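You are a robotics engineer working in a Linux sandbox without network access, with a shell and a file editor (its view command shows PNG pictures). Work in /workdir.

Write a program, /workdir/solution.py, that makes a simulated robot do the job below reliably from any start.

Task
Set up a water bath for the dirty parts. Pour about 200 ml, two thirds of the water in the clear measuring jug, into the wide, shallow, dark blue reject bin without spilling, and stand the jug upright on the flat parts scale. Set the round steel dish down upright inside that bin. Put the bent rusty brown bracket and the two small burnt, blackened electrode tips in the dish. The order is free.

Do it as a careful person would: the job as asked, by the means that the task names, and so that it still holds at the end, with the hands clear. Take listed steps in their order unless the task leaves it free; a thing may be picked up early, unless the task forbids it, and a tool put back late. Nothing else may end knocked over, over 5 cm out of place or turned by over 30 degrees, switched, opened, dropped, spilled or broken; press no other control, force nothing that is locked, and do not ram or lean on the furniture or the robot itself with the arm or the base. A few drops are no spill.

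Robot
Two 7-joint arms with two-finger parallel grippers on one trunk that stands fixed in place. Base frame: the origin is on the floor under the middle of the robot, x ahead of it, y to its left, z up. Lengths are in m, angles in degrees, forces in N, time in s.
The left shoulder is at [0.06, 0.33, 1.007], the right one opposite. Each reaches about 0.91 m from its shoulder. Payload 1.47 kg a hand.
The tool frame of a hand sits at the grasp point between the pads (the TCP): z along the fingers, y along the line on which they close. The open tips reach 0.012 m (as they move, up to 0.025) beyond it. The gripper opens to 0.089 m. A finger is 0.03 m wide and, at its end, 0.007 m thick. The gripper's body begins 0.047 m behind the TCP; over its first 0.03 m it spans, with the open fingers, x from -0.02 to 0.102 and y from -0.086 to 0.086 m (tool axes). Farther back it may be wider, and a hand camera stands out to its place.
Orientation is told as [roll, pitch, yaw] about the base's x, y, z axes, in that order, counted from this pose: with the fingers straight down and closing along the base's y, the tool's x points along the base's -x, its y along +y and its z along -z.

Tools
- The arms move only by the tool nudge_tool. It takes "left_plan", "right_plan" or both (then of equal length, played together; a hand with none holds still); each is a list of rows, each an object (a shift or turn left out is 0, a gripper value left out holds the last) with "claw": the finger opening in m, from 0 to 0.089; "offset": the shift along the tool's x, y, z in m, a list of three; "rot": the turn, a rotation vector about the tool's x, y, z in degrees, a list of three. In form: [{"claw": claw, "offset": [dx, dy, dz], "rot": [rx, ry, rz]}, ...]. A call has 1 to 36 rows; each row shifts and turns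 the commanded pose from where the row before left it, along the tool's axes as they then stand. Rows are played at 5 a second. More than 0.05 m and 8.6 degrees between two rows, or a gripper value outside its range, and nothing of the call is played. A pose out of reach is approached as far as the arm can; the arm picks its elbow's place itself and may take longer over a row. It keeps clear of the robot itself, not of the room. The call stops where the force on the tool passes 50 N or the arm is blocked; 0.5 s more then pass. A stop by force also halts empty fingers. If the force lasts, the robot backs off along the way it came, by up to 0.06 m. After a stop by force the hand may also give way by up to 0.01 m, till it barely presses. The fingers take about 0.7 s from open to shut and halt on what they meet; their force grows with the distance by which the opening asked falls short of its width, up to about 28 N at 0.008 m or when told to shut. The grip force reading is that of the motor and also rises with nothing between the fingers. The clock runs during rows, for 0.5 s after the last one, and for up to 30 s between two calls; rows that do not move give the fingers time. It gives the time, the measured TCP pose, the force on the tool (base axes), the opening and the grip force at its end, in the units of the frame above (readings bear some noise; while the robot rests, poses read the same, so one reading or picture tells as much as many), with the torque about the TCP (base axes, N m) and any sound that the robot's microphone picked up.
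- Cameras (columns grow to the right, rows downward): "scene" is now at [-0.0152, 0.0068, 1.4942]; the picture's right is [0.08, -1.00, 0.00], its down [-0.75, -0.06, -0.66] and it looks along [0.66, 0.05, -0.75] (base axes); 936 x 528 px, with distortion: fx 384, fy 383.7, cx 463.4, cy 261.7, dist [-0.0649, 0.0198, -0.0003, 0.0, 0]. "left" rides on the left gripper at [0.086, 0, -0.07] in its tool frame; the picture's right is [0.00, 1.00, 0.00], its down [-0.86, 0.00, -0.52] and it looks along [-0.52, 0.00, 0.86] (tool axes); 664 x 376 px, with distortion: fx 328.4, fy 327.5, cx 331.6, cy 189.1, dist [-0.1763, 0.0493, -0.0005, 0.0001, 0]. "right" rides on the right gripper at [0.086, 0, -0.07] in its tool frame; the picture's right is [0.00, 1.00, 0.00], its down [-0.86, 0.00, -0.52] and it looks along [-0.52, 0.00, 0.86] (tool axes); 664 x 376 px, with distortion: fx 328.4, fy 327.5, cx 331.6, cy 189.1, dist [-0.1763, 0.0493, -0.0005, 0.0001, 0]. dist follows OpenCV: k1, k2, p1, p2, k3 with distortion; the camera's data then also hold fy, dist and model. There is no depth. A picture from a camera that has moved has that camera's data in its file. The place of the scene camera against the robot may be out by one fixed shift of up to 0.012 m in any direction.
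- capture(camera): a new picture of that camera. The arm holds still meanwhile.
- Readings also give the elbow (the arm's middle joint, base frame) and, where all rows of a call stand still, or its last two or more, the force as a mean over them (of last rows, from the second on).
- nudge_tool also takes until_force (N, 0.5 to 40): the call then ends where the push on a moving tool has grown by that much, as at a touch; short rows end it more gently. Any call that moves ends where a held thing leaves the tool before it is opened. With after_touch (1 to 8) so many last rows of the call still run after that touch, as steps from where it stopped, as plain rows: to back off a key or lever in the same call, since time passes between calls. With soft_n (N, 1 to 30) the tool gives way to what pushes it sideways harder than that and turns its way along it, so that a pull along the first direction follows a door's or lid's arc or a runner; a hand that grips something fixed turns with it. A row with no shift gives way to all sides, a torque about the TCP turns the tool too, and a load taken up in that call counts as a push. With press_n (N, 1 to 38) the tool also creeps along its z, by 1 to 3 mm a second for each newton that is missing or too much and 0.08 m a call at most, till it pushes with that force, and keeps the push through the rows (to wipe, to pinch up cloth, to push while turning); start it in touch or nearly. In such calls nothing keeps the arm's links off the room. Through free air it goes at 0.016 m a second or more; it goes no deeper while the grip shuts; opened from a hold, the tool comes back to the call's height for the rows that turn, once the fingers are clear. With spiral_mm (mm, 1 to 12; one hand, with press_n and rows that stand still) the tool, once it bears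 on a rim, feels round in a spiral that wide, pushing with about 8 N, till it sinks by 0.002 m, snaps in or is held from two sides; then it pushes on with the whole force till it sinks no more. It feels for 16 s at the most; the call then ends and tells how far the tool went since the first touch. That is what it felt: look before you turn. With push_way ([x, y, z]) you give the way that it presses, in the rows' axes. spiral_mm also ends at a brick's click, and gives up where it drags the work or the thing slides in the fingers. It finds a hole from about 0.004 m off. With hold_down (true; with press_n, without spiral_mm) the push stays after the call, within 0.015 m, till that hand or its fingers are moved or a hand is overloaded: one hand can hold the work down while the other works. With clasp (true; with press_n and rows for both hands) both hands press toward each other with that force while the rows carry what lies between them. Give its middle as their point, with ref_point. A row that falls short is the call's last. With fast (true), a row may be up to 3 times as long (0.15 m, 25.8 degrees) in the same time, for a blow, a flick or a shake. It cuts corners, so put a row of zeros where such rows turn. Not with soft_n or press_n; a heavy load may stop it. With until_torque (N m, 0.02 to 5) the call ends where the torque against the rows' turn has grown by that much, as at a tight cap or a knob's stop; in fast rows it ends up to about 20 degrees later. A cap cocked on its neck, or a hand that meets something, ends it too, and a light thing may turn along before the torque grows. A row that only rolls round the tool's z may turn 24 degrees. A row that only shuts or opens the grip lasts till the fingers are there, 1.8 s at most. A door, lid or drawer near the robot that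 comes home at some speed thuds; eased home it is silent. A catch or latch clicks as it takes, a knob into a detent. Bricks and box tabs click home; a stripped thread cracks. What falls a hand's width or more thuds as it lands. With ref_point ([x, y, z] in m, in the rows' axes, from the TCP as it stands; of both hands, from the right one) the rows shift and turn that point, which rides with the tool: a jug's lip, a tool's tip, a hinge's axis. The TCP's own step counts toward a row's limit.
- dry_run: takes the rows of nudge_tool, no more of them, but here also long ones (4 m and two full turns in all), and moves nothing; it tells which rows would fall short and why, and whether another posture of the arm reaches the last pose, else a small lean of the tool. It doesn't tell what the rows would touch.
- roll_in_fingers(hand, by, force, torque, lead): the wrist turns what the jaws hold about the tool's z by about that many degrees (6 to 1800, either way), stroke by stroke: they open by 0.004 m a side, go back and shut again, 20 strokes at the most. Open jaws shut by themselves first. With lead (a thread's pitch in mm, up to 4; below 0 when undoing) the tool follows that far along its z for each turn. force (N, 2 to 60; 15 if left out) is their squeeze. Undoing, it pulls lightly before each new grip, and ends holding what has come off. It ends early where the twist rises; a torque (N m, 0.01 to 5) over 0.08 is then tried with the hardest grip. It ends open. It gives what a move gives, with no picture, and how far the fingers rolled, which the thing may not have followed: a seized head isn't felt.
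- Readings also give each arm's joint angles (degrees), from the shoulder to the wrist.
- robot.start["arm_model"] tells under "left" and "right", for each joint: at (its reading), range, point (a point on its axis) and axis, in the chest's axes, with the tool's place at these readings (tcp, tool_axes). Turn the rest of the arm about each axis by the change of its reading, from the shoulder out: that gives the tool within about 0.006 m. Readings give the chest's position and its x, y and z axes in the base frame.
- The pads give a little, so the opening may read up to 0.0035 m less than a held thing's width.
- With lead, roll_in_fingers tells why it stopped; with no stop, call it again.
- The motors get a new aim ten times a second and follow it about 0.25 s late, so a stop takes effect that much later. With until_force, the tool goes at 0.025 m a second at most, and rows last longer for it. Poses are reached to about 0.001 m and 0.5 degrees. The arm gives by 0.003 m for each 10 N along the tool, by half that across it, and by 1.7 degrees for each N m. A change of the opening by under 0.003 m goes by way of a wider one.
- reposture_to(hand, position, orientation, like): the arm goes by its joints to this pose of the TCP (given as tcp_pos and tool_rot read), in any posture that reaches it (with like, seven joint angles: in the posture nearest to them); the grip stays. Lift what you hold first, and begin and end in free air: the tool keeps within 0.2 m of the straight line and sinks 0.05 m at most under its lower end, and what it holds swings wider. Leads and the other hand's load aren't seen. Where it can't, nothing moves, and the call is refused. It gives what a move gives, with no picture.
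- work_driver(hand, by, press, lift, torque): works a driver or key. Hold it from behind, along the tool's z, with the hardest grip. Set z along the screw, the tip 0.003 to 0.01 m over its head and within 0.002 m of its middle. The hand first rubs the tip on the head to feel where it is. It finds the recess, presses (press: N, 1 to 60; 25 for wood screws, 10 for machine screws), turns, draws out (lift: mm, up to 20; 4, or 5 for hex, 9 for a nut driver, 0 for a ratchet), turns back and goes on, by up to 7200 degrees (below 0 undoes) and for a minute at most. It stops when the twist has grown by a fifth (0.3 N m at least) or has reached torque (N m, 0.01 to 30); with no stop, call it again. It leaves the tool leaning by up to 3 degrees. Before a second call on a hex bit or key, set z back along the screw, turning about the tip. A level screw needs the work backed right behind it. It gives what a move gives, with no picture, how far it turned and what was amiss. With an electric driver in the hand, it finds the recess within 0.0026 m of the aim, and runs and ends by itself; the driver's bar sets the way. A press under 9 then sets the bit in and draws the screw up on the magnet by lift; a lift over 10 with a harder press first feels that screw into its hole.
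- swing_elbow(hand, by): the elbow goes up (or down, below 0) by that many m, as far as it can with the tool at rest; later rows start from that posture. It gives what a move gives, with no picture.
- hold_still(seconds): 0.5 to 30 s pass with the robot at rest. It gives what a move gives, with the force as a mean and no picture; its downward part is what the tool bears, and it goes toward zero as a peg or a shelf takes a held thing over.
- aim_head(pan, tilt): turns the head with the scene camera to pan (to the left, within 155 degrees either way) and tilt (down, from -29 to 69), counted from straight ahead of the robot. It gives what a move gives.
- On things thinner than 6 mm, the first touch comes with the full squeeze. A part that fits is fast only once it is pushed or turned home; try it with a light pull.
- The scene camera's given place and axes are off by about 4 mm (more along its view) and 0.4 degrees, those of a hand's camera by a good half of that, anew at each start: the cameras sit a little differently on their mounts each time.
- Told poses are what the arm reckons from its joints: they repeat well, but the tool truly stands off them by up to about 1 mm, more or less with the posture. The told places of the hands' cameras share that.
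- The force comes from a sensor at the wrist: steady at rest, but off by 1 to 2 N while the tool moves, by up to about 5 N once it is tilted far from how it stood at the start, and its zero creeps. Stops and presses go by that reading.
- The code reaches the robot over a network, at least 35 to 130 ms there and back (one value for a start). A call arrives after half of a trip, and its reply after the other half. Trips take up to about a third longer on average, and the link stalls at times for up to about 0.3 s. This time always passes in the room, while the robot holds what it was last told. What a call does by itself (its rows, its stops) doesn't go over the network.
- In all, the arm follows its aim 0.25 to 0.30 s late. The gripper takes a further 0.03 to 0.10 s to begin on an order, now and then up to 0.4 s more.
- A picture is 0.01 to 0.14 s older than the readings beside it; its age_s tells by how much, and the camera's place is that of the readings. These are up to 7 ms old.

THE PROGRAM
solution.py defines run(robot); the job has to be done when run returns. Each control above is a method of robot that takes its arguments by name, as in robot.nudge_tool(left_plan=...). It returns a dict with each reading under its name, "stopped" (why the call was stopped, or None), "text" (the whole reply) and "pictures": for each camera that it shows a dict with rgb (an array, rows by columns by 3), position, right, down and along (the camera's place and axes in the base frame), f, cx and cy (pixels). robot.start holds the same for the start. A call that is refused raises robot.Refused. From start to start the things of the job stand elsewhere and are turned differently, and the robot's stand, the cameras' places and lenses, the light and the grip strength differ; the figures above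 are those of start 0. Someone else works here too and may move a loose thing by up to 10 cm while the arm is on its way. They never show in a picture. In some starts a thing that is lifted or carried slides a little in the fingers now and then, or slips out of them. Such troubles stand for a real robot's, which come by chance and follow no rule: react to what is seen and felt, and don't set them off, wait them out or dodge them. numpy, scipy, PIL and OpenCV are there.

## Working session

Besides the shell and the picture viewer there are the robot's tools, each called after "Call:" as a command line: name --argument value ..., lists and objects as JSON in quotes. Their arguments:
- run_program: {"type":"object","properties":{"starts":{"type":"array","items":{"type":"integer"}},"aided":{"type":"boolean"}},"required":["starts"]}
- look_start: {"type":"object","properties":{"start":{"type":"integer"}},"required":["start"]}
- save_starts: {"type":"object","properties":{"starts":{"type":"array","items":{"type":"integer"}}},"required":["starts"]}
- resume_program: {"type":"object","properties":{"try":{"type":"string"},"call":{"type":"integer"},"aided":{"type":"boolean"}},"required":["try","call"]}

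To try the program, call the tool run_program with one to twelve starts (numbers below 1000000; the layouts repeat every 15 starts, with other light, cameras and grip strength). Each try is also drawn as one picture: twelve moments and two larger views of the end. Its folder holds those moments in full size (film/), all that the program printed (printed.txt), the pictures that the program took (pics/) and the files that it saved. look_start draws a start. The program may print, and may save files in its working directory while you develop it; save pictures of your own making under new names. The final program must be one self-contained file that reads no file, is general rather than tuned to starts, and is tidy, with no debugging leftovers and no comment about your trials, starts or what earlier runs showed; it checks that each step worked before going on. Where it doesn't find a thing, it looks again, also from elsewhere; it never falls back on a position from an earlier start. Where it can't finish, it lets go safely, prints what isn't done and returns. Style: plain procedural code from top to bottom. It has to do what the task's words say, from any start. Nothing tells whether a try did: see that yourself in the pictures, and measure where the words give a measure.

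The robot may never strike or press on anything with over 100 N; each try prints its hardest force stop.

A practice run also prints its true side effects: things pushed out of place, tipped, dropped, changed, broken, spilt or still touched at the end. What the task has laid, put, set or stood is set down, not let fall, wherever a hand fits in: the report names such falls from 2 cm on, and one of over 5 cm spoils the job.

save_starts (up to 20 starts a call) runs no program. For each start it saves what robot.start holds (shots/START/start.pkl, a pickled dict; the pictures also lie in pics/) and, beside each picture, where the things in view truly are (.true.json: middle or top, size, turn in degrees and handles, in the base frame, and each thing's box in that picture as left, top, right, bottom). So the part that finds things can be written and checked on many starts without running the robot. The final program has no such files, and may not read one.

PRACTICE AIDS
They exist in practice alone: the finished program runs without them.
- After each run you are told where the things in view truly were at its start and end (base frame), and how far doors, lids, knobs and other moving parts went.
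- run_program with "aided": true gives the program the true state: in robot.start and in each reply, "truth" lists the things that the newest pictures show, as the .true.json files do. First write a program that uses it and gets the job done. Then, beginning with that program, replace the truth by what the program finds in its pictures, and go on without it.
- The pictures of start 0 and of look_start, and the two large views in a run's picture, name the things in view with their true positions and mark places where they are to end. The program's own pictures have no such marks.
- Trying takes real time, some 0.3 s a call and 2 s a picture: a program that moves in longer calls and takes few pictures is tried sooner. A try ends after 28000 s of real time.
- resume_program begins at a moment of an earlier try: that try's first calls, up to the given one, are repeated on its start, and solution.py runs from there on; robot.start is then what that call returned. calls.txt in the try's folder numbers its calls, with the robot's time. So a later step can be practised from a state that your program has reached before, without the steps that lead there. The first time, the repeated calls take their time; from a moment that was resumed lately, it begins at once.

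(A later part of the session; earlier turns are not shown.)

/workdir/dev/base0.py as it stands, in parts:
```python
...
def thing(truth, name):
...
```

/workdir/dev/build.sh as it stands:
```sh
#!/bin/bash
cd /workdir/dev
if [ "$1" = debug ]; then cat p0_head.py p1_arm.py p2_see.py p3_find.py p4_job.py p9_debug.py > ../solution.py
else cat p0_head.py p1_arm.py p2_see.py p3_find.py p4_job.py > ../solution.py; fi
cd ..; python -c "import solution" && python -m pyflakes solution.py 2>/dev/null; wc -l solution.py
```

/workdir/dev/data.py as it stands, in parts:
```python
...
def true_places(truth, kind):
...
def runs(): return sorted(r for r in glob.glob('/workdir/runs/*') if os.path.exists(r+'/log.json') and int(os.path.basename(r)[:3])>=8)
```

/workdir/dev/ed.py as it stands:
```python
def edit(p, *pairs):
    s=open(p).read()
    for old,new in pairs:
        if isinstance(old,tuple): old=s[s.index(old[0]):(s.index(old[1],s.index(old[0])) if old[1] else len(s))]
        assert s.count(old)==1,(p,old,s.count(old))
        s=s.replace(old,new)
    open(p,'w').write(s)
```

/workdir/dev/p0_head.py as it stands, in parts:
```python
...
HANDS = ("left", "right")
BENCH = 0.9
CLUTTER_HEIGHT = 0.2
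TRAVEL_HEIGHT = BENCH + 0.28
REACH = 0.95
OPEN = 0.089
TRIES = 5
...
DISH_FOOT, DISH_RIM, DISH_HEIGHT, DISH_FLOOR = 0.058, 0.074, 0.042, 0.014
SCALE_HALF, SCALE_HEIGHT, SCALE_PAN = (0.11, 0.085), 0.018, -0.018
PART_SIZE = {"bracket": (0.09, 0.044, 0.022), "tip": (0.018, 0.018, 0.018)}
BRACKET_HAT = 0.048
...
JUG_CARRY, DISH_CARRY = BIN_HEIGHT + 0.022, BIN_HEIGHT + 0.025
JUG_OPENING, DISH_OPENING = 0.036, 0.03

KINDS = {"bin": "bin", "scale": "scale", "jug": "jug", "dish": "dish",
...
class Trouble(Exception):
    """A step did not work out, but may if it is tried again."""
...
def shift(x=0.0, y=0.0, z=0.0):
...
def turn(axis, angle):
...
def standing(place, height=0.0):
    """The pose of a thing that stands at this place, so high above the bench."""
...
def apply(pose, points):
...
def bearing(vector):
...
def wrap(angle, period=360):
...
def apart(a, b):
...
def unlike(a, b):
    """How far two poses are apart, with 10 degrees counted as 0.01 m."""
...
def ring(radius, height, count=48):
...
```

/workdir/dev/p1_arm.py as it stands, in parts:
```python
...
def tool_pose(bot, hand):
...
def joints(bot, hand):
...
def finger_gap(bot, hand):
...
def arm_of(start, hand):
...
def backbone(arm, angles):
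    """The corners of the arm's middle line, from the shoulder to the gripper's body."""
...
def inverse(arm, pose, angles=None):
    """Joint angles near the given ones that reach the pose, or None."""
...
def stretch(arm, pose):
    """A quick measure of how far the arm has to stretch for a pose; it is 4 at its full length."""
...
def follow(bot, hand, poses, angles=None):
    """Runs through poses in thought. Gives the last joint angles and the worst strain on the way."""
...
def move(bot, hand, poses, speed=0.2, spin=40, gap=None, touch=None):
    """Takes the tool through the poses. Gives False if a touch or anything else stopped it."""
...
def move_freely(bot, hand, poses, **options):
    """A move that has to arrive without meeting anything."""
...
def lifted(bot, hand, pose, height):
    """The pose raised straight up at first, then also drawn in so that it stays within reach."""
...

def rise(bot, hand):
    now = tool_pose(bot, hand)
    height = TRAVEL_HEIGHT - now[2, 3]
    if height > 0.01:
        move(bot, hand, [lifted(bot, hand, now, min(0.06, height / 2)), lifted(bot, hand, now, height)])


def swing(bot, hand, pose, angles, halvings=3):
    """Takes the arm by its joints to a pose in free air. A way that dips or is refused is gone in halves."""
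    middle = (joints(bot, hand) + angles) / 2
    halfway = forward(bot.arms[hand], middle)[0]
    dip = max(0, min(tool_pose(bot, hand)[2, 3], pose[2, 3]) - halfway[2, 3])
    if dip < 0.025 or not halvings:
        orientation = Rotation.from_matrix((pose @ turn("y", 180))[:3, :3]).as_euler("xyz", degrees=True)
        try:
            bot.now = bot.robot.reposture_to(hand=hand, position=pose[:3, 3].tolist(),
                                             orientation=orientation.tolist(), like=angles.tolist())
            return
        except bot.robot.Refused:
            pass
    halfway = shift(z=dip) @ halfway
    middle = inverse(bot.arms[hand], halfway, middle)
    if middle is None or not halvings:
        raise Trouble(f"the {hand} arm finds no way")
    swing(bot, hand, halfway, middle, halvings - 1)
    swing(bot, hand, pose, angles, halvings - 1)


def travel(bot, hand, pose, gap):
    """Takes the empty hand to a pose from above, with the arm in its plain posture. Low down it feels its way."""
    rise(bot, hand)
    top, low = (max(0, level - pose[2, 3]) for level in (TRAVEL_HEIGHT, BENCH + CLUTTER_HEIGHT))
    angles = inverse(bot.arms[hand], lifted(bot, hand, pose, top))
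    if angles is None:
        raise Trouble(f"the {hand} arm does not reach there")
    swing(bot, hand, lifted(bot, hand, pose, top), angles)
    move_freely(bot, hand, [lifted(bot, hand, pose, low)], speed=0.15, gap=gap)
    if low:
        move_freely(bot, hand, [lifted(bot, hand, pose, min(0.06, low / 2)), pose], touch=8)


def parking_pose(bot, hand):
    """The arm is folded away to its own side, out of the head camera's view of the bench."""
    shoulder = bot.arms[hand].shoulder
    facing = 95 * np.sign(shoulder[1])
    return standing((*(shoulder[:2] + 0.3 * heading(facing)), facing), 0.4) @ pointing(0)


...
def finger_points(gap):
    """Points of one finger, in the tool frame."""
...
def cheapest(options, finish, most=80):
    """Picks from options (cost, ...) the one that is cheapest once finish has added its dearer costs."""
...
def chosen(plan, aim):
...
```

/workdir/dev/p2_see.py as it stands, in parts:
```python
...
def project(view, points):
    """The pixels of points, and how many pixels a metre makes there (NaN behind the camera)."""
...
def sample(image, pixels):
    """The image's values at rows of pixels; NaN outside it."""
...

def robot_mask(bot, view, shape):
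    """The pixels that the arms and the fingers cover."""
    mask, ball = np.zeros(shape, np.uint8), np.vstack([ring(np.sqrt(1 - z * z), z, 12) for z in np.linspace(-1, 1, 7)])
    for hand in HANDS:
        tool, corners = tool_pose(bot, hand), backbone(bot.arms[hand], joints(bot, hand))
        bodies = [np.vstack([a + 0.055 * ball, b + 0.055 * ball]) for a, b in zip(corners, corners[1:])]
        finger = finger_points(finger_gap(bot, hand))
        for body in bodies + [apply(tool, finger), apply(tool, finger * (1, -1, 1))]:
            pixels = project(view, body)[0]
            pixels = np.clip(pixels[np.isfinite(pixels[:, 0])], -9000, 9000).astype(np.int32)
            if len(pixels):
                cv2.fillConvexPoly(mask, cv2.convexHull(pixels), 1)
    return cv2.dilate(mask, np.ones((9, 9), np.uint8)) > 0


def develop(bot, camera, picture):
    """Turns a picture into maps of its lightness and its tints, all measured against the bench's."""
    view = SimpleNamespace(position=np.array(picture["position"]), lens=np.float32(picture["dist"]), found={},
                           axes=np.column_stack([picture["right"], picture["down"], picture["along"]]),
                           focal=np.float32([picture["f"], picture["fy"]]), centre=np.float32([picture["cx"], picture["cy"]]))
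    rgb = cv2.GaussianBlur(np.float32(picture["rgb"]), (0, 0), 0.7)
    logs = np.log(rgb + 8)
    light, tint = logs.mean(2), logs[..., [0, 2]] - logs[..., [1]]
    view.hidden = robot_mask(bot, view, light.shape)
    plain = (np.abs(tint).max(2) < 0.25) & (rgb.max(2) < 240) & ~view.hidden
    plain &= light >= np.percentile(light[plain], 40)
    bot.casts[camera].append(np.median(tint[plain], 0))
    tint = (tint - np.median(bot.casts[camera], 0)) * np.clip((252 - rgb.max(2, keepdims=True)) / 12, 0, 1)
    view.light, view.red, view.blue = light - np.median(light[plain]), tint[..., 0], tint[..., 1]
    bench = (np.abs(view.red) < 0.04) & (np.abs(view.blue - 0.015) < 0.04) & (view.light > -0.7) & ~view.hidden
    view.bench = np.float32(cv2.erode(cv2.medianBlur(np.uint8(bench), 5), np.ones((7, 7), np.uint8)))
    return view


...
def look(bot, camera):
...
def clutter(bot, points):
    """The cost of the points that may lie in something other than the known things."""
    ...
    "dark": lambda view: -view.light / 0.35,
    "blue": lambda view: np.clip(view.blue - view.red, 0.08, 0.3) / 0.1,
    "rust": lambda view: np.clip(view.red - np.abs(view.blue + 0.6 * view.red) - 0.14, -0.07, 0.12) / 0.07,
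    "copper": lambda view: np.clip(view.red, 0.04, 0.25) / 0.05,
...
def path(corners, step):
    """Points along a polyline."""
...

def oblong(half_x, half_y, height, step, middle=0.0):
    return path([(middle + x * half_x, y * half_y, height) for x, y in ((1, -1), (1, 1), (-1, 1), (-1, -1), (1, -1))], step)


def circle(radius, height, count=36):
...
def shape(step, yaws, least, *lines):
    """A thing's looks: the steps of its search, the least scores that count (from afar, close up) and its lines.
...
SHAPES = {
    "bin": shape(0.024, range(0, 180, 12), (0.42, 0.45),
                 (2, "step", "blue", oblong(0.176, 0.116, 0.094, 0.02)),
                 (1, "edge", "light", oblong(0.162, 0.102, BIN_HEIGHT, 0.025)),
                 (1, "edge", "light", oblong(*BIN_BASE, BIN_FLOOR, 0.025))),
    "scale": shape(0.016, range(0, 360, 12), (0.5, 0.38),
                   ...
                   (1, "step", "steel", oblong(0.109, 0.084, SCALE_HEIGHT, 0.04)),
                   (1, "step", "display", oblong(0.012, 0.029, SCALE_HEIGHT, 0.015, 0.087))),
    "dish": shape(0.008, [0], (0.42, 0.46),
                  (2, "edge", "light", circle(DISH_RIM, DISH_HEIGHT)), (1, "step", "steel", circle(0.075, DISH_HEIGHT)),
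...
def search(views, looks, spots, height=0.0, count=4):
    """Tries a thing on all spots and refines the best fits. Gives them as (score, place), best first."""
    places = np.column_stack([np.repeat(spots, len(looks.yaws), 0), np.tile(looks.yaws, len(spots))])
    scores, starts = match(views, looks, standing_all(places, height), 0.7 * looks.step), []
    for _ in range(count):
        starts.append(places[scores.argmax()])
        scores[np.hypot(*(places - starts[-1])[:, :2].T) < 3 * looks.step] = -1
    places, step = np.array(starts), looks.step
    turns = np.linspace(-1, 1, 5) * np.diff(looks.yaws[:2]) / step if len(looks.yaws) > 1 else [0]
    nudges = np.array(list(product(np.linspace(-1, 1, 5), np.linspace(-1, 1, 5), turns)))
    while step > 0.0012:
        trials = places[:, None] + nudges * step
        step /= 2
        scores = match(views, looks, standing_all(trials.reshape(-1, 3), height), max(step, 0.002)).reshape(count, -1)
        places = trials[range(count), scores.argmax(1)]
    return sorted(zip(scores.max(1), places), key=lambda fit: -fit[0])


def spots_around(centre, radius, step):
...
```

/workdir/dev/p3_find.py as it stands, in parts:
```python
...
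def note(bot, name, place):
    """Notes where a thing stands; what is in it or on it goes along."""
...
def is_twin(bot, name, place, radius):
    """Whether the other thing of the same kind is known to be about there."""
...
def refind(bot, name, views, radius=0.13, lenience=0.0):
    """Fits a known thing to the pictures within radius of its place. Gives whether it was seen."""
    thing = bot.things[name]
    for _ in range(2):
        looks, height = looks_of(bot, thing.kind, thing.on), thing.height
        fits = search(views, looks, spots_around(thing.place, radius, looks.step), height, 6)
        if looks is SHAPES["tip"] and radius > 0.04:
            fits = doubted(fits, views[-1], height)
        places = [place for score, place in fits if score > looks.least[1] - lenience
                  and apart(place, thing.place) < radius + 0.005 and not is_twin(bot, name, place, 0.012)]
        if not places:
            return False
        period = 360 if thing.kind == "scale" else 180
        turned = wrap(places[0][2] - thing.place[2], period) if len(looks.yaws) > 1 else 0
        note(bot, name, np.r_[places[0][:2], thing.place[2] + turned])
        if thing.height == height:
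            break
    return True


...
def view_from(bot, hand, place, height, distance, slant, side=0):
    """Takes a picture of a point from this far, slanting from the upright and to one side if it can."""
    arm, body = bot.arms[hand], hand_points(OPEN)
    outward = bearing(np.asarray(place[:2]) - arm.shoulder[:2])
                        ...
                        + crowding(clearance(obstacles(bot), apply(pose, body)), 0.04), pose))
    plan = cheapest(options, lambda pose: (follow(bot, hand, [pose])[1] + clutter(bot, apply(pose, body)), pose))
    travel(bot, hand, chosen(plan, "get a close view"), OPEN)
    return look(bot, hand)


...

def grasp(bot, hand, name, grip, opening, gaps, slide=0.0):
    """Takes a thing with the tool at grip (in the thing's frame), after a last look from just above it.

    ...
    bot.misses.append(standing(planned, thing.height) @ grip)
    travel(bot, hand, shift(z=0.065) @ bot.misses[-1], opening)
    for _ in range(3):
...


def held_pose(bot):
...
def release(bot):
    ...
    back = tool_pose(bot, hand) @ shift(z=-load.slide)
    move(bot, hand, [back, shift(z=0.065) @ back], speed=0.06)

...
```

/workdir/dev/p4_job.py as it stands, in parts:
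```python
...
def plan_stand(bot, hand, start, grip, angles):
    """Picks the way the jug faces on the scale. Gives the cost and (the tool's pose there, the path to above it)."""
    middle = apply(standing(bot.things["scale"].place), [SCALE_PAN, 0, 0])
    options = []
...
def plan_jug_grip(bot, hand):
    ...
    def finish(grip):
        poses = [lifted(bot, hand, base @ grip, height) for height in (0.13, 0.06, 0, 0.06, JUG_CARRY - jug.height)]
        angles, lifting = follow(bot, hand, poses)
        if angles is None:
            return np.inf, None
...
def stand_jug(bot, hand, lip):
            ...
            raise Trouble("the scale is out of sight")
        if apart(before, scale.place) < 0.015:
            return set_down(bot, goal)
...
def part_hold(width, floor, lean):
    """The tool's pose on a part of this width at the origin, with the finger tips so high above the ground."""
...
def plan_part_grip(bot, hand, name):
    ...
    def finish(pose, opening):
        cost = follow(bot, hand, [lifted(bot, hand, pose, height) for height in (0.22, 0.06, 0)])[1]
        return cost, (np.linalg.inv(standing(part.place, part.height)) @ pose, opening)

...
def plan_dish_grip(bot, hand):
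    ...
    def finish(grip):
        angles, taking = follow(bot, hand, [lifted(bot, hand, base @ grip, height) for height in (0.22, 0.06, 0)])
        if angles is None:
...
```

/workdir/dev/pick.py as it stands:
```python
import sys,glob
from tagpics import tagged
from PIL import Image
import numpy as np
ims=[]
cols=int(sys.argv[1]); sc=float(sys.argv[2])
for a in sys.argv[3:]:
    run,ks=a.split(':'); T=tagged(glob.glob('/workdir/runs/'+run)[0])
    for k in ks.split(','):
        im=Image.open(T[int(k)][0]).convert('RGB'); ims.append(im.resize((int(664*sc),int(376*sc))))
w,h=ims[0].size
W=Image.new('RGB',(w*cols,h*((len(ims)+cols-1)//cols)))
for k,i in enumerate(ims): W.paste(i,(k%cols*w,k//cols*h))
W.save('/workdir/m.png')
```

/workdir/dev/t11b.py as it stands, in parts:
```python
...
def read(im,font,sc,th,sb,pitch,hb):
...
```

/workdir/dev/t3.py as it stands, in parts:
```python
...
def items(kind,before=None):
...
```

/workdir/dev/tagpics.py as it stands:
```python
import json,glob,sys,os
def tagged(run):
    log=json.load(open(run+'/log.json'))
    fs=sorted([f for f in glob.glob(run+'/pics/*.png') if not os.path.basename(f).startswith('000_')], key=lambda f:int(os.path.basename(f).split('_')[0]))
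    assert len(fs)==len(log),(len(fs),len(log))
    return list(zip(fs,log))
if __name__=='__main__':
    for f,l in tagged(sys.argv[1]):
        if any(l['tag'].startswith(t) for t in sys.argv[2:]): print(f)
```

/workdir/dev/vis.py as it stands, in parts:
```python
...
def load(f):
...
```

```bash
cd /workdir; grep -h -B1 "refind scale" runs/01[23]_*/trace.txt | grep -c "refind scale"; grep -B1 -E "refind scale.*yaw -?1[0-9][0-9]" runs/01[123]_*/trace.txt | cut -c1-170; sed -n 1,16p runs/013_start27/trace.txt | cut -c1-170;  cd dev; python pick.py 2 1.0 '013_start27:3,10,11,12,19,20'
```

```text
75
runs/013_start27/trace.txt-  26.7 look #3 right view_from<close_in
runs/013_start27/trace.txt:  26.7    refind scale True [   0.663   -0.258 -180.   ] on bench err 3mm yaw -180 | 0.41@0 0.12@125 0.12@106 0.09@79 0.1s
--
runs/013_start27/trace.txt- 167.3 look #20 right view_from<jug_is_served
runs/013_start27/trace.txt: 167.3    refind scale True [   0.661   -0.258 -540.   ] on bench err 1mm yaw -180 | 0.40@0 0.23@35 0.19@15 0.14@118 0.1s
  10.9 look #0 scene look_around<survey
  12.8 look #1 scene look_around<survey
  14.5 look #2 scene look_around<survey
  14.5    survey bin [ 0.578  0.22  93.375] 8.3s
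  14.5    survey scale [ 0.655 -0.269  0.   ] 8.3s
  14.5    survey jug [ 0.553 -0.07   0.   ] 8.3s
  14.5    survey dish [0.627 0.511 0.   ] 8.3s
  14.5    survey bracket [ 0.851  0.304 81.25 ] 8.3s
  14.5    survey first tip [0.515 0.527 0.   ] 8.3s
  14.5    survey second tip [0.566 0.682 0.   ] 8.3s
  14.5 == survey () True
  26.7 look #3 right view_from<close_in
  26.7    refind scale True [   0.663   -0.258 -180.   ] on bench err 3mm yaw -180 | 0.41@0 0.12@125 0.12@106 0.09@79 0.1s
  30.6 look #4 right view_from<close_in
  30.6    refind bin True [ 0.581  0.232 94.125] on bench err 2mm yaw 0 | 0.87@0 0.57@33 0.52@32 0.38@86 0.1s
  34.0 look #5 right view_from<close_in
```

View /workdir/m.png

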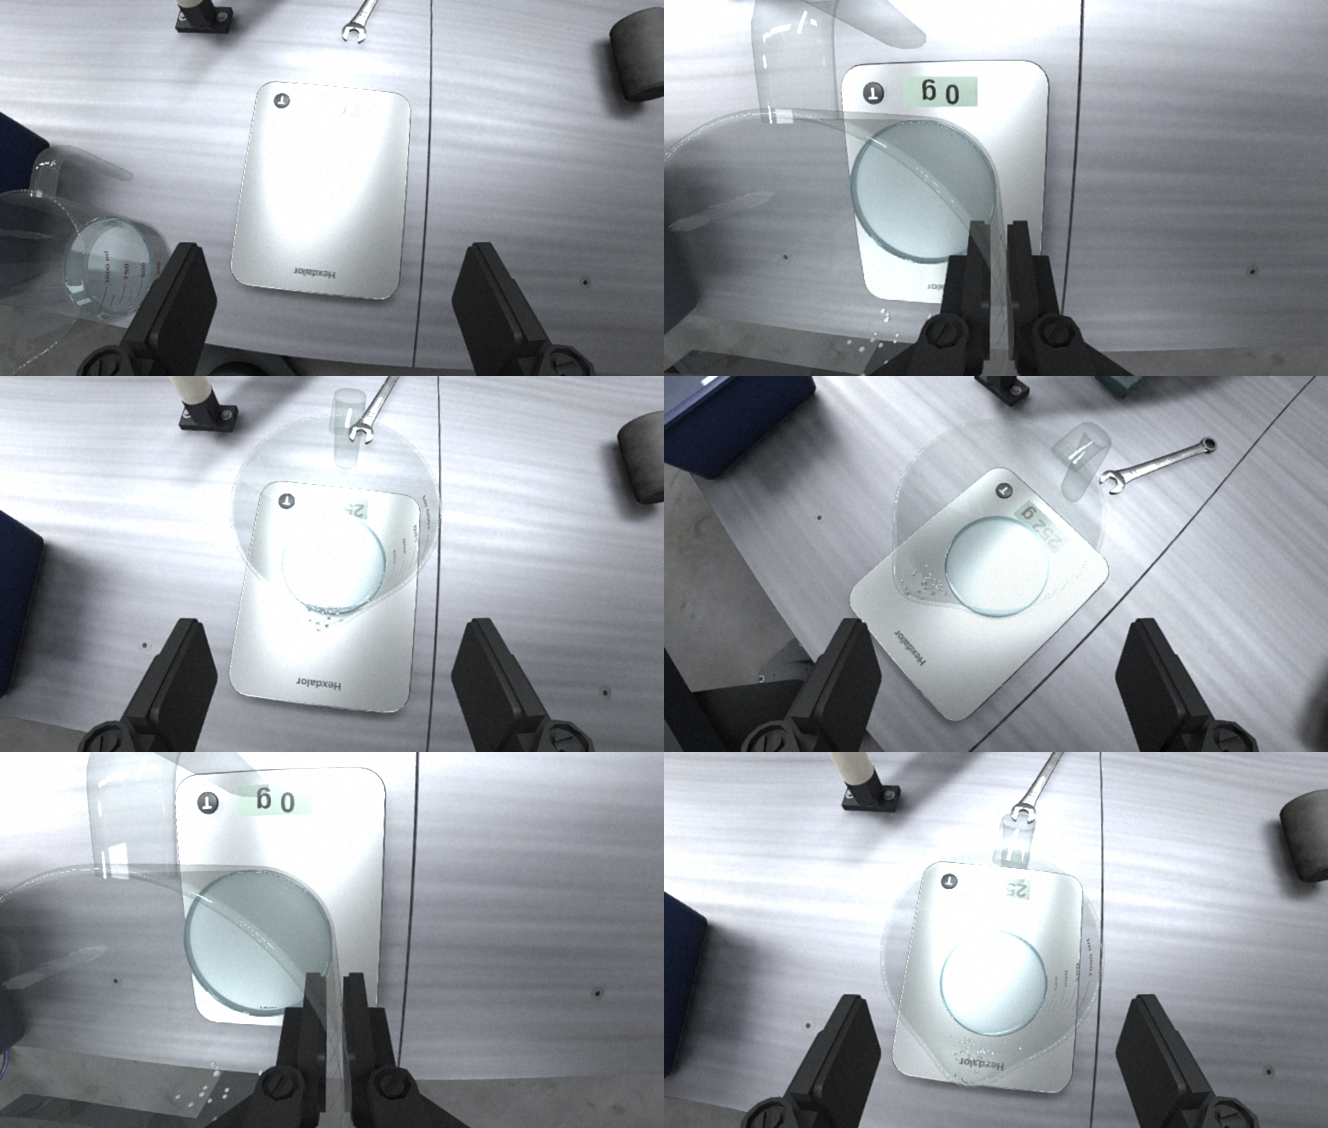

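```bash
cd /workdir/dev; cat > scalecache.py <<'EOF'
from lib import *
out=[]
for run in runs():
    if int(os.path.basename(run)[:3])<11: continue
    n=int(run.split('start')[-1])%15
    st=pickle.load(open(f'/workdir/shots/{n}/start.pkl','rb'))
    bot=SimpleNamespace(now=None,things={},views=[],casts=defaultdict(list),arms={h:arm_of(st,h) for h in HANDS})
    T=tagged(run); last=None
    lines=open(run+'/trace.txt').read().split('\n'); want={0}; k=-1
    for ln in lines:
        if 'look #' in ln: k=int(ln.split('#')[1].split()[0])
        if 'refind scale' in ln: want.add(k)
    for k,(f,l) in enumerate(T):
        tp=true_places(l['truth'],'scale')
        if tp: last=tp[0][0]
        if k not in want and k>8: continue
        bot.now=l['now']; p=load(f); v=develop(bot,l['camera'],p)
        if k in want and last is not None:
            for a in('light','red','blue','bench'): setattr(v,a,getattr(v,a).astype(np.float16))
            v.file=f; v.true=last; v.kind=(l['camera']=='scene', l['tag'], l.get('load'))
            out.append(v)
pickle.dump(out,open('/tmp/scales.pkl','wb')); print(len(out))
EOF
python scalecache.py; cat > s1.py <<'EOF'
from lib import *
from PIL import Image
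V=pickle.load(open('/tmp/scales.pkl','rb'))
def f32(v):
    w=SimpleNamespace(**v.__dict__)
    for a in('light','red','blue','bench'): setattr(w,a,getattr(v,a).astype(np.float32))
    return w
if __name__=='__main__':
  R=[]
  for v in V:
    if v.kind[1]!='view_from<close_in': continue
    w=f32(v); looks=SHAPES['scale']
    fits=search([w],looks,spots_around(v.true,0.02,looks.step),0,2)
    p=fits[0][1].copy(); p[2]=v.true[2]+wrap(p[2]-v.true[2],180)
    x,y=np.mgrid[0.05:0.11:0.0005,-0.085:0.085:0.0005]
    px=project(w,apply(standing(p),np.dstack([x,y,np.full_like(x,SCALE_HEIGHT)])))[0]
    im=sample(w.light,px); d=cv2.GaussianBlur(im,(0,0),8)-cv2.GaussianBlur(im,(0,0),25); d[:, 100:240]=0; d[105:]=0; d[:,:25]=0; d[:,-25:]=0
    i=np.unravel_index(np.nanargmin(d),d.shape); dark=im<(np.nanmedian(im[i[0]-25:i[0]+25,i[1]-25:i[1]+25])-0.4)
    R.append((x[i],y[i],np.sqrt(dark[i[0]-25:i[0]+25,i[1]-25:i[1]+25].sum()/np.pi)*0.0005))
  print(np.array(R).round(4))
EOF
python s1.py
```

```text
101
[[0.086 0.057 0.006]
 [0.09  0.054 0.006]
 [0.087 0.056 0.005]
 [0.088 0.055 0.007]
 [0.089 0.059 0.007]
 [0.086 0.053 0.007]
 [0.085 0.054 0.006]
 [0.092 0.072 0.006]
 [0.084 0.053 0.007]
 [0.088 0.057 0.008]
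 [0.086 0.052 0.005]
 [0.088 0.054 0.007]
 [0.091 0.072 0.007]
 [0.088 0.059 0.007]
 [0.086 0.051 0.002]
 [0.086 0.056 0.005]
 [0.086 0.051 0.006]
 [0.087 0.059 0.007]
 [0.086 0.06  0.007]
 [0.087 0.054 0.006]
 [0.09  0.058 0.007]]
```

```bash
cd /workdir/dev; python - <<'EOF'
from ed import edit
edit('p2_see.py',
("""        scores[np.hypot(*(places - starts[-1])[:, :2].T) < 3 * looks.step] = -1
""","""        x, y, yaw = (places - starts[-1]).T
        scores[(np.hypot(x, y) < 3 * looks.step) & (np.abs(wrap(yaw)) < 135)] = -1
"""))
EOF
cat > s2.py <<'EOF'
from s1 import *
base=list(SHAPES['scale'].lines)
btn=lambda w:(w,"step","dark",circle(0.008,SCALE_HEIGHT,8)+(0.087,0.056,0))
rid=lambda w:(w,0.028,"dark",path([(0.084,0.056,SCALE_HEIGHT),(0.09,0.056,SCALE_HEIGHT)],0.003))
M={'old':base,'b05':base+[btn(0.5)],'r05':base+[rid(0.5)],'b1':base+[btn(1)]}
for name in sys.argv[1:]:
    looks=shape(0.016, range(0, 360, 12), (0.5, 0.38),*M[name]); R=defaultdict(list)
    for v in V:
        w=f32(v)
        fits=search([w],looks,spots_around(v.true,0.13,looks.step),0,6)
        good=[(s,p) for s,p in fits if apart(p,v.true)<0.025 and abs(wrap(p[2]-v.true[2]))<8]
        flip=[s for s,p in fits if apart(p,v.true)<0.025 and abs(wrap(p[2]-v.true[2]))>170]
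        bad=[s for s,p in fits if apart(p,v.true)>0.03]
        g=good[0][0] if good else 0
        R[v.kind[:2]].append((g,g-max(bad+[0]),apart(good[0][1],v.true) if good else 0.099,g-max(flip+[0])))
    print(name)
    for k,r in R.items():
        a=np.array(r)
        print('  ',k,len(r),'score',np.percentile(a[:,0],[0,10,50]).round(2),'margin',np.sort(a[:,1])[:3].round(2),'flip',np.sort(a[:,3])[:4].round(2),'err',np.percentile(a[:,2],[50,90,100]).round(3))
EOF
(python s2.py old b05 > /tmp/a.txt & python s2.py r05 b1 > /tmp/b.txt; wait); cat /tmp/a.txt /tmp/b.txt
```

```text
old
   (True, 'look_around<survey') 18 score [0.69 0.73 0.76] margin [0.31 0.36 0.36] flip [0.2  0.22 0.22 0.23] err [0.011 0.017 0.021]
   (False, 'view_from<locate') 2 score [0.7  0.7  0.73] margin [0.47 0.53] flip [0.21 0.22] err [0.001 0.001 0.001]
   (False, 'stand_jug<serve_jug') 20 score [0.46 0.47 0.56] margin [0.12 0.22 0.22] flip [0.05 0.08 0.15 0.16] err [0.002 0.005 0.005]
   (False, 'view_from<jug_is_served') 40 score [0.46 0.49 0.61] margin [0.2  0.22 0.22] flip [0.05 0.05 0.07 0.08] err [0.002 0.004 0.005]
   (False, 'view_from<close_in') 21 score [0.29 0.47 0.57] margin [0.05 0.09 0.19] flip [-0.    0.    0.08  0.1 ] err [0.003 0.008 0.02 ]
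b05
   (True, 'look_around<survey') 18 score [0.69 0.7  0.75] margin [0.29 0.3  0.32] flip [0.23 0.24 0.26 0.26] err [0.011 0.017 0.021]
   (False, 'view_from<locate') 2 score [0.68 0.69 0.73] margin [0.51 0.52] flip [0.24 0.29] err [0.001 0.002 0.002]
   (False, 'stand_jug<serve_jug') 20 score [0.47 0.48 0.58] margin [0.15 0.21 0.26] flip [0.08 0.08 0.13 0.13] err [0.002 0.005 0.005]
   (False, 'view_from<jug_is_served') 40 score [0.47 0.51 0.6 ] margin [0.27 0.27 0.28] flip [0.11 0.11 0.13 0.14] err [0.002 0.003 0.005]
   (False, 'view_from<close_in') 21 score [0.37 0.5  0.58] margin [0.15 0.2  0.28] flip [0.12 0.14 0.15 0.16] err [0.002 0.005 0.006]
r05
   (True, 'look_around<survey') 18 score [0.69 0.71 0.76] margin [0.31 0.31 0.32] flip [0.24 0.25 0.26 0.26] err [0.01  0.016 0.02 ]
   (False, 'view_from<locate') 2 score [0.7  0.71 0.73] margin [0.49 0.55] flip [0.27 0.27] err [0.001 0.001 0.001]
   (False, 'stand_jug<serve_jug') 20 score [0.41 0.49 0.58] margin [0.1  0.19 0.2 ] flip [0.12 0.15 0.16 0.17] err [0.002 0.005 0.008]
   (False, 'view_from<jug_is_served') 40 score [0.46 0.53 0.61] margin [0.26 0.28 0.29] flip [0.1  0.13 0.14 0.14] err [0.002 0.004 0.005]
   (False, 'view_from<close_in') 21 score [0.41 0.48 0.58] margin [0.2  0.25 0.29] flip [0.13 0.14 0.15 0.16] err [0.003 0.005 0.008]
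b1
   (True, 'look_around<survey') 18 score [0.65 0.69 0.75] margin [0.23 0.25 0.28] flip [0.22 0.25 0.29 0.29] err [0.011 0.017 0.021]
   (False, 'view_from<locate') 2 score [0.67 0.68 0.72] margin [0.42 0.48] flip [0.28 0.34] err [0.001 0.002 0.002]
   (False, 'stand_jug<serve_jug') 20 score [0.47 0.47 0.59] margin [0.22 0.24 0.24] flip [0.1  0.17 0.17 0.19] err [0.002 0.005 0.006]
   (False, 'view_from<jug_is_served') 40 score [0.49 0.53 0.61] margin [0.29 0.3  0.3 ] flip [0.16 0.17 0.19 0.19] err [0.002 0.004 0.005]
   (False, 'view_from<close_in') 21 score [0.4  0.51 0.59] margin [0.2  0.23 0.27] flip [0.18 0.19 0.2  0.2 ] err [0.002 0.005 0.006]
```

```bash
cd /workdir; grep -h "refind first tip" runs/013_start32/trace.txt | cut -c1-130; echo; grep -h "refind first tip" runs/013_start36/trace.txt | cut -c1-130; cd dev; python - <<'EOF'
from ed import edit
edit('p2_see.py',
(('def robot_mask(bot, view, shape):','def develop('),'''def robot_mask(bot, view, shape):
    """The pixels that the arms, the fingers and a carried dish cover."""
    mask, ball = np.zeros(shape, np.uint8), np.vstack([ring(np.sqrt(1 - z * z), z, 12) for z in np.linspace(-1, 1, 7)])
    bodies = []
    for hand in HANDS:
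        tool, corners = tool_pose(bot, hand), backbone(bot.arms[hand], joints(bot, hand))
        finger = finger_points(finger_gap(bot, hand))
        bodies += [np.vstack([a + 0.055 * ball, b + 0.055 * ball]) for a, b in zip(corners, corners[1:])]
        bodies += [apply(tool, finger), apply(tool, finger * (1, -1, 1))]
    if bot.load and bot.load.name == "dish":
        bodies.append(apply(held_pose(bot), np.vstack([ring(DISH_RIM + 0.005, DISH_HEIGHT), ring(DISH_FOOT + 0.005, 0)])))
    for body in bodies:
        pixels = project(view, body)[0]
        pixels = np.clip(pixels[np.isfinite(pixels[:, 0])], -9000, 9000).astype(np.int32)
        if len(pixels):
            cv2.fillConvexPoly(mask, cv2.convexHull(pixels), 1)
    return cv2.dilate(mask, np.ones((9, 9), np.uint8)) > 0


'''),
('''    "blue": lambda view: np.clip(view.blue - view.red, 0.08, 0.3) / 0.1,
''','''    "blue": lambda view: np.clip(view.blue - view.red - 0.16, -0.08, 0.14) / 0.07,
'''),
('''    "bin": shape(0.024, range(0, 180, 12), (0.42, 0.45),
                 (2, "step", "blue", oblong(0.176, 0.116, 0.094, 0.02)),
''','''    "bin": shape(0.024, range(0, 180, 12), (0.52, 0.55),
                 (2, "step", "blue", oblong(0.176, 0.116, 0.094, 0.02)),
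                 (1, "fill", "blue", oblong(0.161, 0.101, 0.085, 0.025)),
                 (1, "fill", "blue", oblong(0.153, 0.093, 0.02, 0.025)),
'''),
('''SCALE_HEIGHT, 0.015, 0.087))),
''','''SCALE_HEIGHT, 0.015) + SCALE_DISPLAY),
                   (1, "step", "dark", circle(0.008, SCALE_HEIGHT, 8) + SCALE_BUTTON)),
'''),
('''def oblong(half_x, half_y, height, step, middle=0.0):
    return path([(middle + x * half_x, y * half_y, height) for x, y''','''def oblong(half_x, half_y, height, step):
    return path([(x * half_x, y * half_y, height) for x, y'''))
edit('p0_head.py',('''SCALE_HALF, SCALE_HEIGHT, SCALE_PAN = (0.11, 0.085), 0.018, -0.018
''','''SCALE_HALF, SCALE_HEIGHT = (0.11, 0.085), 0.018
SCALE_PAN, SCALE_DISPLAY, SCALE_BUTTON = (-0.018, 0, 0), (0.087, 0, 0), (0.087, 0.056, 0)
'''))
s=open('p4_job.py').read().replace('[SCALE_PAN, 0, 0]','SCALE_PAN'); open('p4_job.py','w').write(s)
for f in('lib.py','bincache.py','scalecache.py'):
    s=open(f).read().replace('now=None,','now=None,load=None,'); open(f,'w').write(s)
s=open('bineval.py').read().replace("if __name__","M['new']=SHAPES['bin'].lines\nif __name__"); open('bineval.py','w').write(s)
EOF
cat ed.py; grep -n "def develop" -B3 -A2 p2_see.py; MASK=1 python bineval.py new
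```

```text
 171.2    refind first tip True [0.637 0.665 0.   ] on bench err 4mm | 0.82@0 0.61@6 -1.04@74 -1.10@111 0.0s
 181.4    refind first tip True [0.64  0.666 0.   ] on bench err 1mm | 0.86@0 0.61@5 0.48@5 0.44@7 0.0s
 202.6    refind first tip True [0.576 0.616 0.   ] on bench err 2mm | 0.40@0 0.16@4 -0.29@112 -1.12@180 0.0s
 208.4    refind first tip True [0.575 0.615 0.   ] on bench err 4mm | 0.83@0 0.58@8 -1.08@119 -1.08@128 0.0s
 218.7    refind first tip True [0.577 0.616 0.   ] on bench err 1mm | 0.87@0 0.60@7 0.48@6 0.44@6 0.0s
 248.2    refind first tip True [  0.63    0.32  -75.449] on dish err 5mm | 0.75@0 0.61@3 0.16@20 0.13@23 0.0s
 370.0    refind first tip True [   0.698    0.091 -115.302] on dish err 5mm | 0.85@0 0.63@5 0.59@3 0.57@26 0.0s

 170.3    refind first tip True [0.687 0.579 0.   ] on bench err 4mm | 0.82@0 0.63@7 0.20@141 0.09@130 0.0s
 180.7    refind first tip True [0.691 0.578 0.   ] on bench err 1mm | 0.86@0 0.67@4 0.60@5 0.45@8 0.0s
 182.4    refind first tip True [0.69  0.579 0.   ] on bench err 1mm | 0.86@0 0.67@3 0.47@9 0.46@6 0.0s
 202.1    refind first tip True [0.752 0.628 0.   ] on bench err 5mm | 0.84@0 0.63@7 0.09@177 -1.05@121 0.0s
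 207.9    refind first tip True [0.753 0.628 0.   ] on bench err 4mm | 0.80@0 0.61@5 -0.38@126 -1.04@119 0.0s
 220.0    refind first tip True [0.755 0.628 0.   ] on bench err 2mm | 0.79@0 0.52@4 0.52@6 0.46@6 0.0s
 244.5    refind first tip True [ 0.737  0.553 43.092] on bench err 3mm TILT 88 | 0.67@0 0.62@5 0.22@87 0.18@97 0.0s
 251.7    refind first tip True [ 0.739  0.555 43.092] on bench err 1mm TILT 88 | 0.67@0 0.64@6 0.15@116 0.15@108 0.0s
 261.9    refind first tip True [ 0.738  0.554 43.092] on bench err 1mm TILT 88 | 0.58@0 0.57@7 0.53@8 0.27@22 0.0s
 291.9    refind first tip True [  0.691   0.386 -46.565] on dish err 5mm TILT 88 | 0.77@0 0.61@5 0.52@3 0.47@6 0.0s
 417.6    refind first tip True [  0.693   0.058 -47.36 ] on dish err 5mm TILT 88 | 0.71@0 0.59@6 0.54@7 0.47@5 0.0s
def edit(p, *pairs):
    s=open(p).read()
    for old,new in pairs:
        if isinstance(old,tuple): old=s[s.index(old[0]):(s.index(old[1],s.index(old[0])) if old[1] else len(s))]
        assert s.count(old)==1,(p,old,s.count(old))
        s=s.replace(old,new)
    open(p,'w').write(s)
39-    return cv2.dilate(mask, np.ones((9, 9), np.uint8)) > 0
40-
41-
42:def develop(bot, camera, picture):
43-    """Turns a picture into maps of its lightness and its tints, all measured against the bench's."""
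44-    view = SimpleNamespace(position=np.array(picture["position"]), lens=np.float32(picture["dist"]), found={},
new
   (True, 'survey', None) 6 score [0.78 0.79 0.83] margin [0.19 0.22 0.23 0.23 0.25 0.35] err [0.009 0.015 0.018]
   (False, 'view', None) 6 score [0.74 0.77 0.87] margin [0.21 0.21 0.24 0.25 0.26 0.28] err [0.004 0.005 0.005]
   (True, 'look_around', None) 18 score [0.71 0.76 0.8 ] margin [0.18 0.21 0.24 0.25 0.25 0.25] err [0.009 0.016 0.018]
   (False, 'view_from', None) 18 score [0.   0.78 0.9 ] margin [-0.03  0.2   0.22  0.24  0.25  0.27] err [0.002 0.005 0.099]
   (True, 'bin_has_moved', 'jug') 23 score [0.51 0.55 0.72] margin [0.04 0.05 0.12 0.12 0.12 0.15] err [0.008 0.018 0.02 ]
   (True, 'bin_has_moved', 'dish') 18 score [0.42 0.61 0.67] margin [0.05 0.08 0.1  0.13 0.13 0.13] err [0.008 0.016 0.019]
   (False, 'bin_has_moved', 'dish') 18 score [0.45 0.5  0.54] margin [0.04 0.04 0.05 0.05 0.05 0.06] err [0.003 0.006 0.009]
```

```bash
cd /workdir/dev; cat > t1.py <<'EOF'
from lib import *
for _p in ('p3_find','p4_job'): exec(compile(open(f'/workdir/dev/{_p}.py').read(),_p,'exec'))
st=pickle.load(open('/workdir/shots/4/start.pkl','rb')); arm=arm_of(st,'left')
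bot=SimpleNamespace(arms={'left':arm},things={},load=None)
out=bearing(np.array([0.642,0.583])-arm.shoulder[:2])
for yaw in(-30,-15,0,15,30):
  for lean in (0,10,20):
    pose=shift(z=0.065)@standing((0.642,0.583,out+yaw))@part_hold(0.018,0.003,lean)
    top=lifted(bot,'left',pose,TRAVEL_HEIGHT-pose[2,3])
    a=inverse(arm,top); b=inverse(arm,pose)
    print(yaw,lean,top[:3,3],None if a is None else a.round(),None if b is None else b.round(), stretch(arm,top))
EOF
python t1.py
```

```text
-30 0 [0.584 0.558 1.18 ] None [-23.  34.   0.  66.  -0.  80. -30.] 4.300045052025402
-30 10 [0.585 0.559 1.18 ] [-26.  17.  -0.  62.   5.  92. -32.] [-26.  25.   1.  82.   6.  65. -34.] 0.3019691861916406
-30 20 [0.585 0.559 1.18 ] [-28.   8.   0.  78.  11.  77. -35.] [-28.  18.   2.  94.  13.  51. -40.] 0.0
-15 0 [0.584 0.558 1.18 ] None [-23.  34.   0.  66.  -0.  80. -15.] 4.30004505202542
-15 10 [0.585 0.558 1.18 ] [-25.  16.   0.  64.   3.  90. -16.] [-25.  24.   0.  83.   3.  63. -17.] 0.13877510910625207
-15 20 [0.585 0.559 1.18 ] [-26.   6.   0.  82.   6.  74. -18.] [-26.  17.   1.  97.   7.  47. -21.] 0.0
0 0 [0.584 0.558 1.18 ] None [-23.  34.   0.  66.  -0.  80.   0.] 4.30004505202542
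0 10 [0.585 0.558 1.18 ] [-23.  16.   0.  65.  -0.  90.   0.] [-23.  24.   0.  84.  -0.  62.   0.] 0.09738716028795559
0 20 [0.585 0.558 1.18 ] [-23.   5.   0.  83.  -0.  72.   0.] [-23.  16.   0.  98.  -0.  46.   0.] 0.0
15 0 [0.584 0.558 1.18 ] None [-23.  34.   0.  66.  -0.  80.  15.] 4.30004505202542
15 10 [0.585 0.558 1.18 ] [-22.  16.   0.  64.  -3.  90.  16.] [-22.  24.  -0.  83.  -3.  63.  17.] 0.13877510910625207
15 20 [0.585 0.558 1.18 ] [-21.   6.  -0.  82.  -6.  74.  18.] [-21.  17.  -1.  97.  -7.  47.  21.] 0.0
30 0 [0.584 0.558 1.18 ] None [-23.  34.   0.  66.  -0.  80.  30.] 4.300045052025402
30 10 [0.585 0.558 1.18 ] [-21.  17.   0.  62.  -5.  92.  32.] [-21.  25.  -1.  82.  -6.  65.  34.] 0.3019691861916355
30 20 [0.586 0.557 1.18 ] [-19.   8.  -0.  78. -11.  77.  35.] [-19.  18.  -2.  94. -13.  51.  40.] 0.0
```

```bash
cd /workdir/dev; python - <<'EOF'
from ed import edit
edit('p1_arm.py',
(('def rise(bot, hand):','def swing('),'''def raised(bot, hand, pose, level):
    """The empty hand's pose lifted to a level, and leant outwards as far as it takes to keep it in easy reach."""
    arm, high = bot.arms[hand], lifted(bot, hand, pose, max(0, level - pose[2, 3]))
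    facing = turn("z", bearing(high[:2, 3] - arm.shoulder[:2]))
    for lean in range(0, 41, 5):
        high[:3, :3] = (facing @ turn("y", -lean) @ facing.T @ pose)[:3, :3]
        if stretch(arm, high) < stretch(arm, pose) + 0.5:
            break
    return high


def descent(bot, hand, pose):
    """The empty hand's way down to a pose: at the height of travel, over the clutter, just above it and there."""
    top = BENCH + CLUTTER_HEIGHT
    return [raised(bot, hand, pose, level) for level in (TRAVEL_HEIGHT, top, min(top, pose[2, 3] + 0.05))] + [pose]


'''),
(('def travel(bot, hand, pose, gap):','def parking_pose('),'''def travel(bot, hand, pose, gap):
    """Takes the empty hand to a pose from above, with the arm in its plain posture. Low down it feels its way."""
    high, low, *rest = descent(bot, hand, pose)
    angles = inverse(bot.arms[hand], high)
    if angles is None:
        raise Trouble(f"the {hand} arm does not reach there")
    if tool_pose(bot, hand)[2, 3] < TRAVEL_HEIGHT - 0.01:
        move(bot, hand, descent(bot, hand, tool_pose(bot, hand))[-2::-1])
    swing(bot, hand, high, angles)
    move_freely(bot, hand, [low], speed=0.15, gap=gap)
    if low[2, 3] > pose[2, 3]:
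        move_freely(bot, hand, rest, touch=8)


'''))
edit('p0_head.py',("JUG_OPENING, DISH_OPENING = 0.036, 0.03\n","JUG_OPENING, DISH_OPENING = 0.036, 0.03\n"),
("TRAVEL_HEIGHT = BENCH + 0.28\n","TRAVEL_HEIGHT = BENCH + 0.28\nHOVER = 0.065\n"))
edit('p3_find.py',
('''        places = [place for score, place in fits if score > looks.least[1] - lenience
                  and apart(place, thing.place) < radius + 0.005 and not is_twin(bot, name, place, 0.012)]
        if not places:
            return False
        period = 360 if thing.kind == "scale" else 180
        turned = wrap(places[0][2] - thing.place[2], period) if len(looks.yaws) > 1 else 0
        note(bot, name, np.r_[places[0][:2], thing.place[2] + turned])
''','''        fits = [(score, place) for score, place in fits if score > looks.least[1] - lenience
                and apart(place, thing.place) < radius + 0.005 and not is_twin(bot, name, place, 0.012)]
        if not fits:
            return False
        _, place = max(fits, key=lambda fit: fit[0] - apart(fit[1], thing.place) / 2)
        period = 360 if thing.kind == "scale" else 180
        turned = wrap(place[2] - thing.place[2], period) if len(looks.yaws) > 1 else 0
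        note(bot, name, np.r_[place[:2], thing.place[2] + turned])
'''),
('''    plan = cheapest(options, lambda pose: (follow(bot, hand, [pose])[1] + clutter(bot, apply(pose, body)), pose))
    travel(bot, hand, chosen(plan, "get a close view"), OPEN)
''','''
    def finish(pose):
        return follow(bot, hand, descent(bot, hand, pose))[1] + clutter(bot, apply(pose, body)), pose

    travel(bot, hand, chosen(cheapest(options, finish), "get a close view"), OPEN)
'''),
('''def grasp(bot, hand, name, grip''','''def approach(bot, hand, pose):
    """The empty hand's way to a grip, by way of the place for the last look."""
    return descent(bot, hand, shift(z=HOVER) @ pose) + [pose]


def grasp(bot, hand, name, grip'''),
("travel(bot, hand, shift(z=0.065) @ bot.misses[-1], opening)","travel(bot, hand, shift(z=HOVER) @ bot.misses[-1], opening)"),
("[back, shift(z=0.065) @ back]","[back, shift(z=HOVER) @ back]"))
edit('p4_job.py',
('''        poses = [lifted(bot, hand, base @ grip, height) for height in (0.13, 0.06, 0, 0.06, JUG_CARRY - jug.height)]
        angles, lifting = follow(bot, hand, poses)
''','''        poses = [lifted(bot, hand, base @ grip, height) for height in (0.07, JUG_CARRY - jug.height)]
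        angles, lifting = follow(bot, hand, approach(bot, hand, base @ grip) + poses)
'''),
('''        if apart(before, scale.place) < 0.015:''','''        if unlike(standing(before), standing(scale.place)) < 0.018:'''),
('''        cost = follow(bot, hand, [lifted(bot, hand, pose, height) for height in (0.22, 0.06, 0)])[1]
''','''        cost = follow(bot, hand, approach(bot, hand, pose) + [lifted(bot, hand, pose, 0.16)])[1]
'''),
('''follow(bot, hand, [lifted(bot, hand, base @ grip, height) for height in (0.22, 0.06, 0)])''','''follow(bot, hand, approach(bot, hand, base @ grip))'''))
EOF
./build.sh debug; grep -n "rise(" p[0-4]_{head,arm,see,find,job}.py 2>/dev/null
```

```text
1444 solution.py
```

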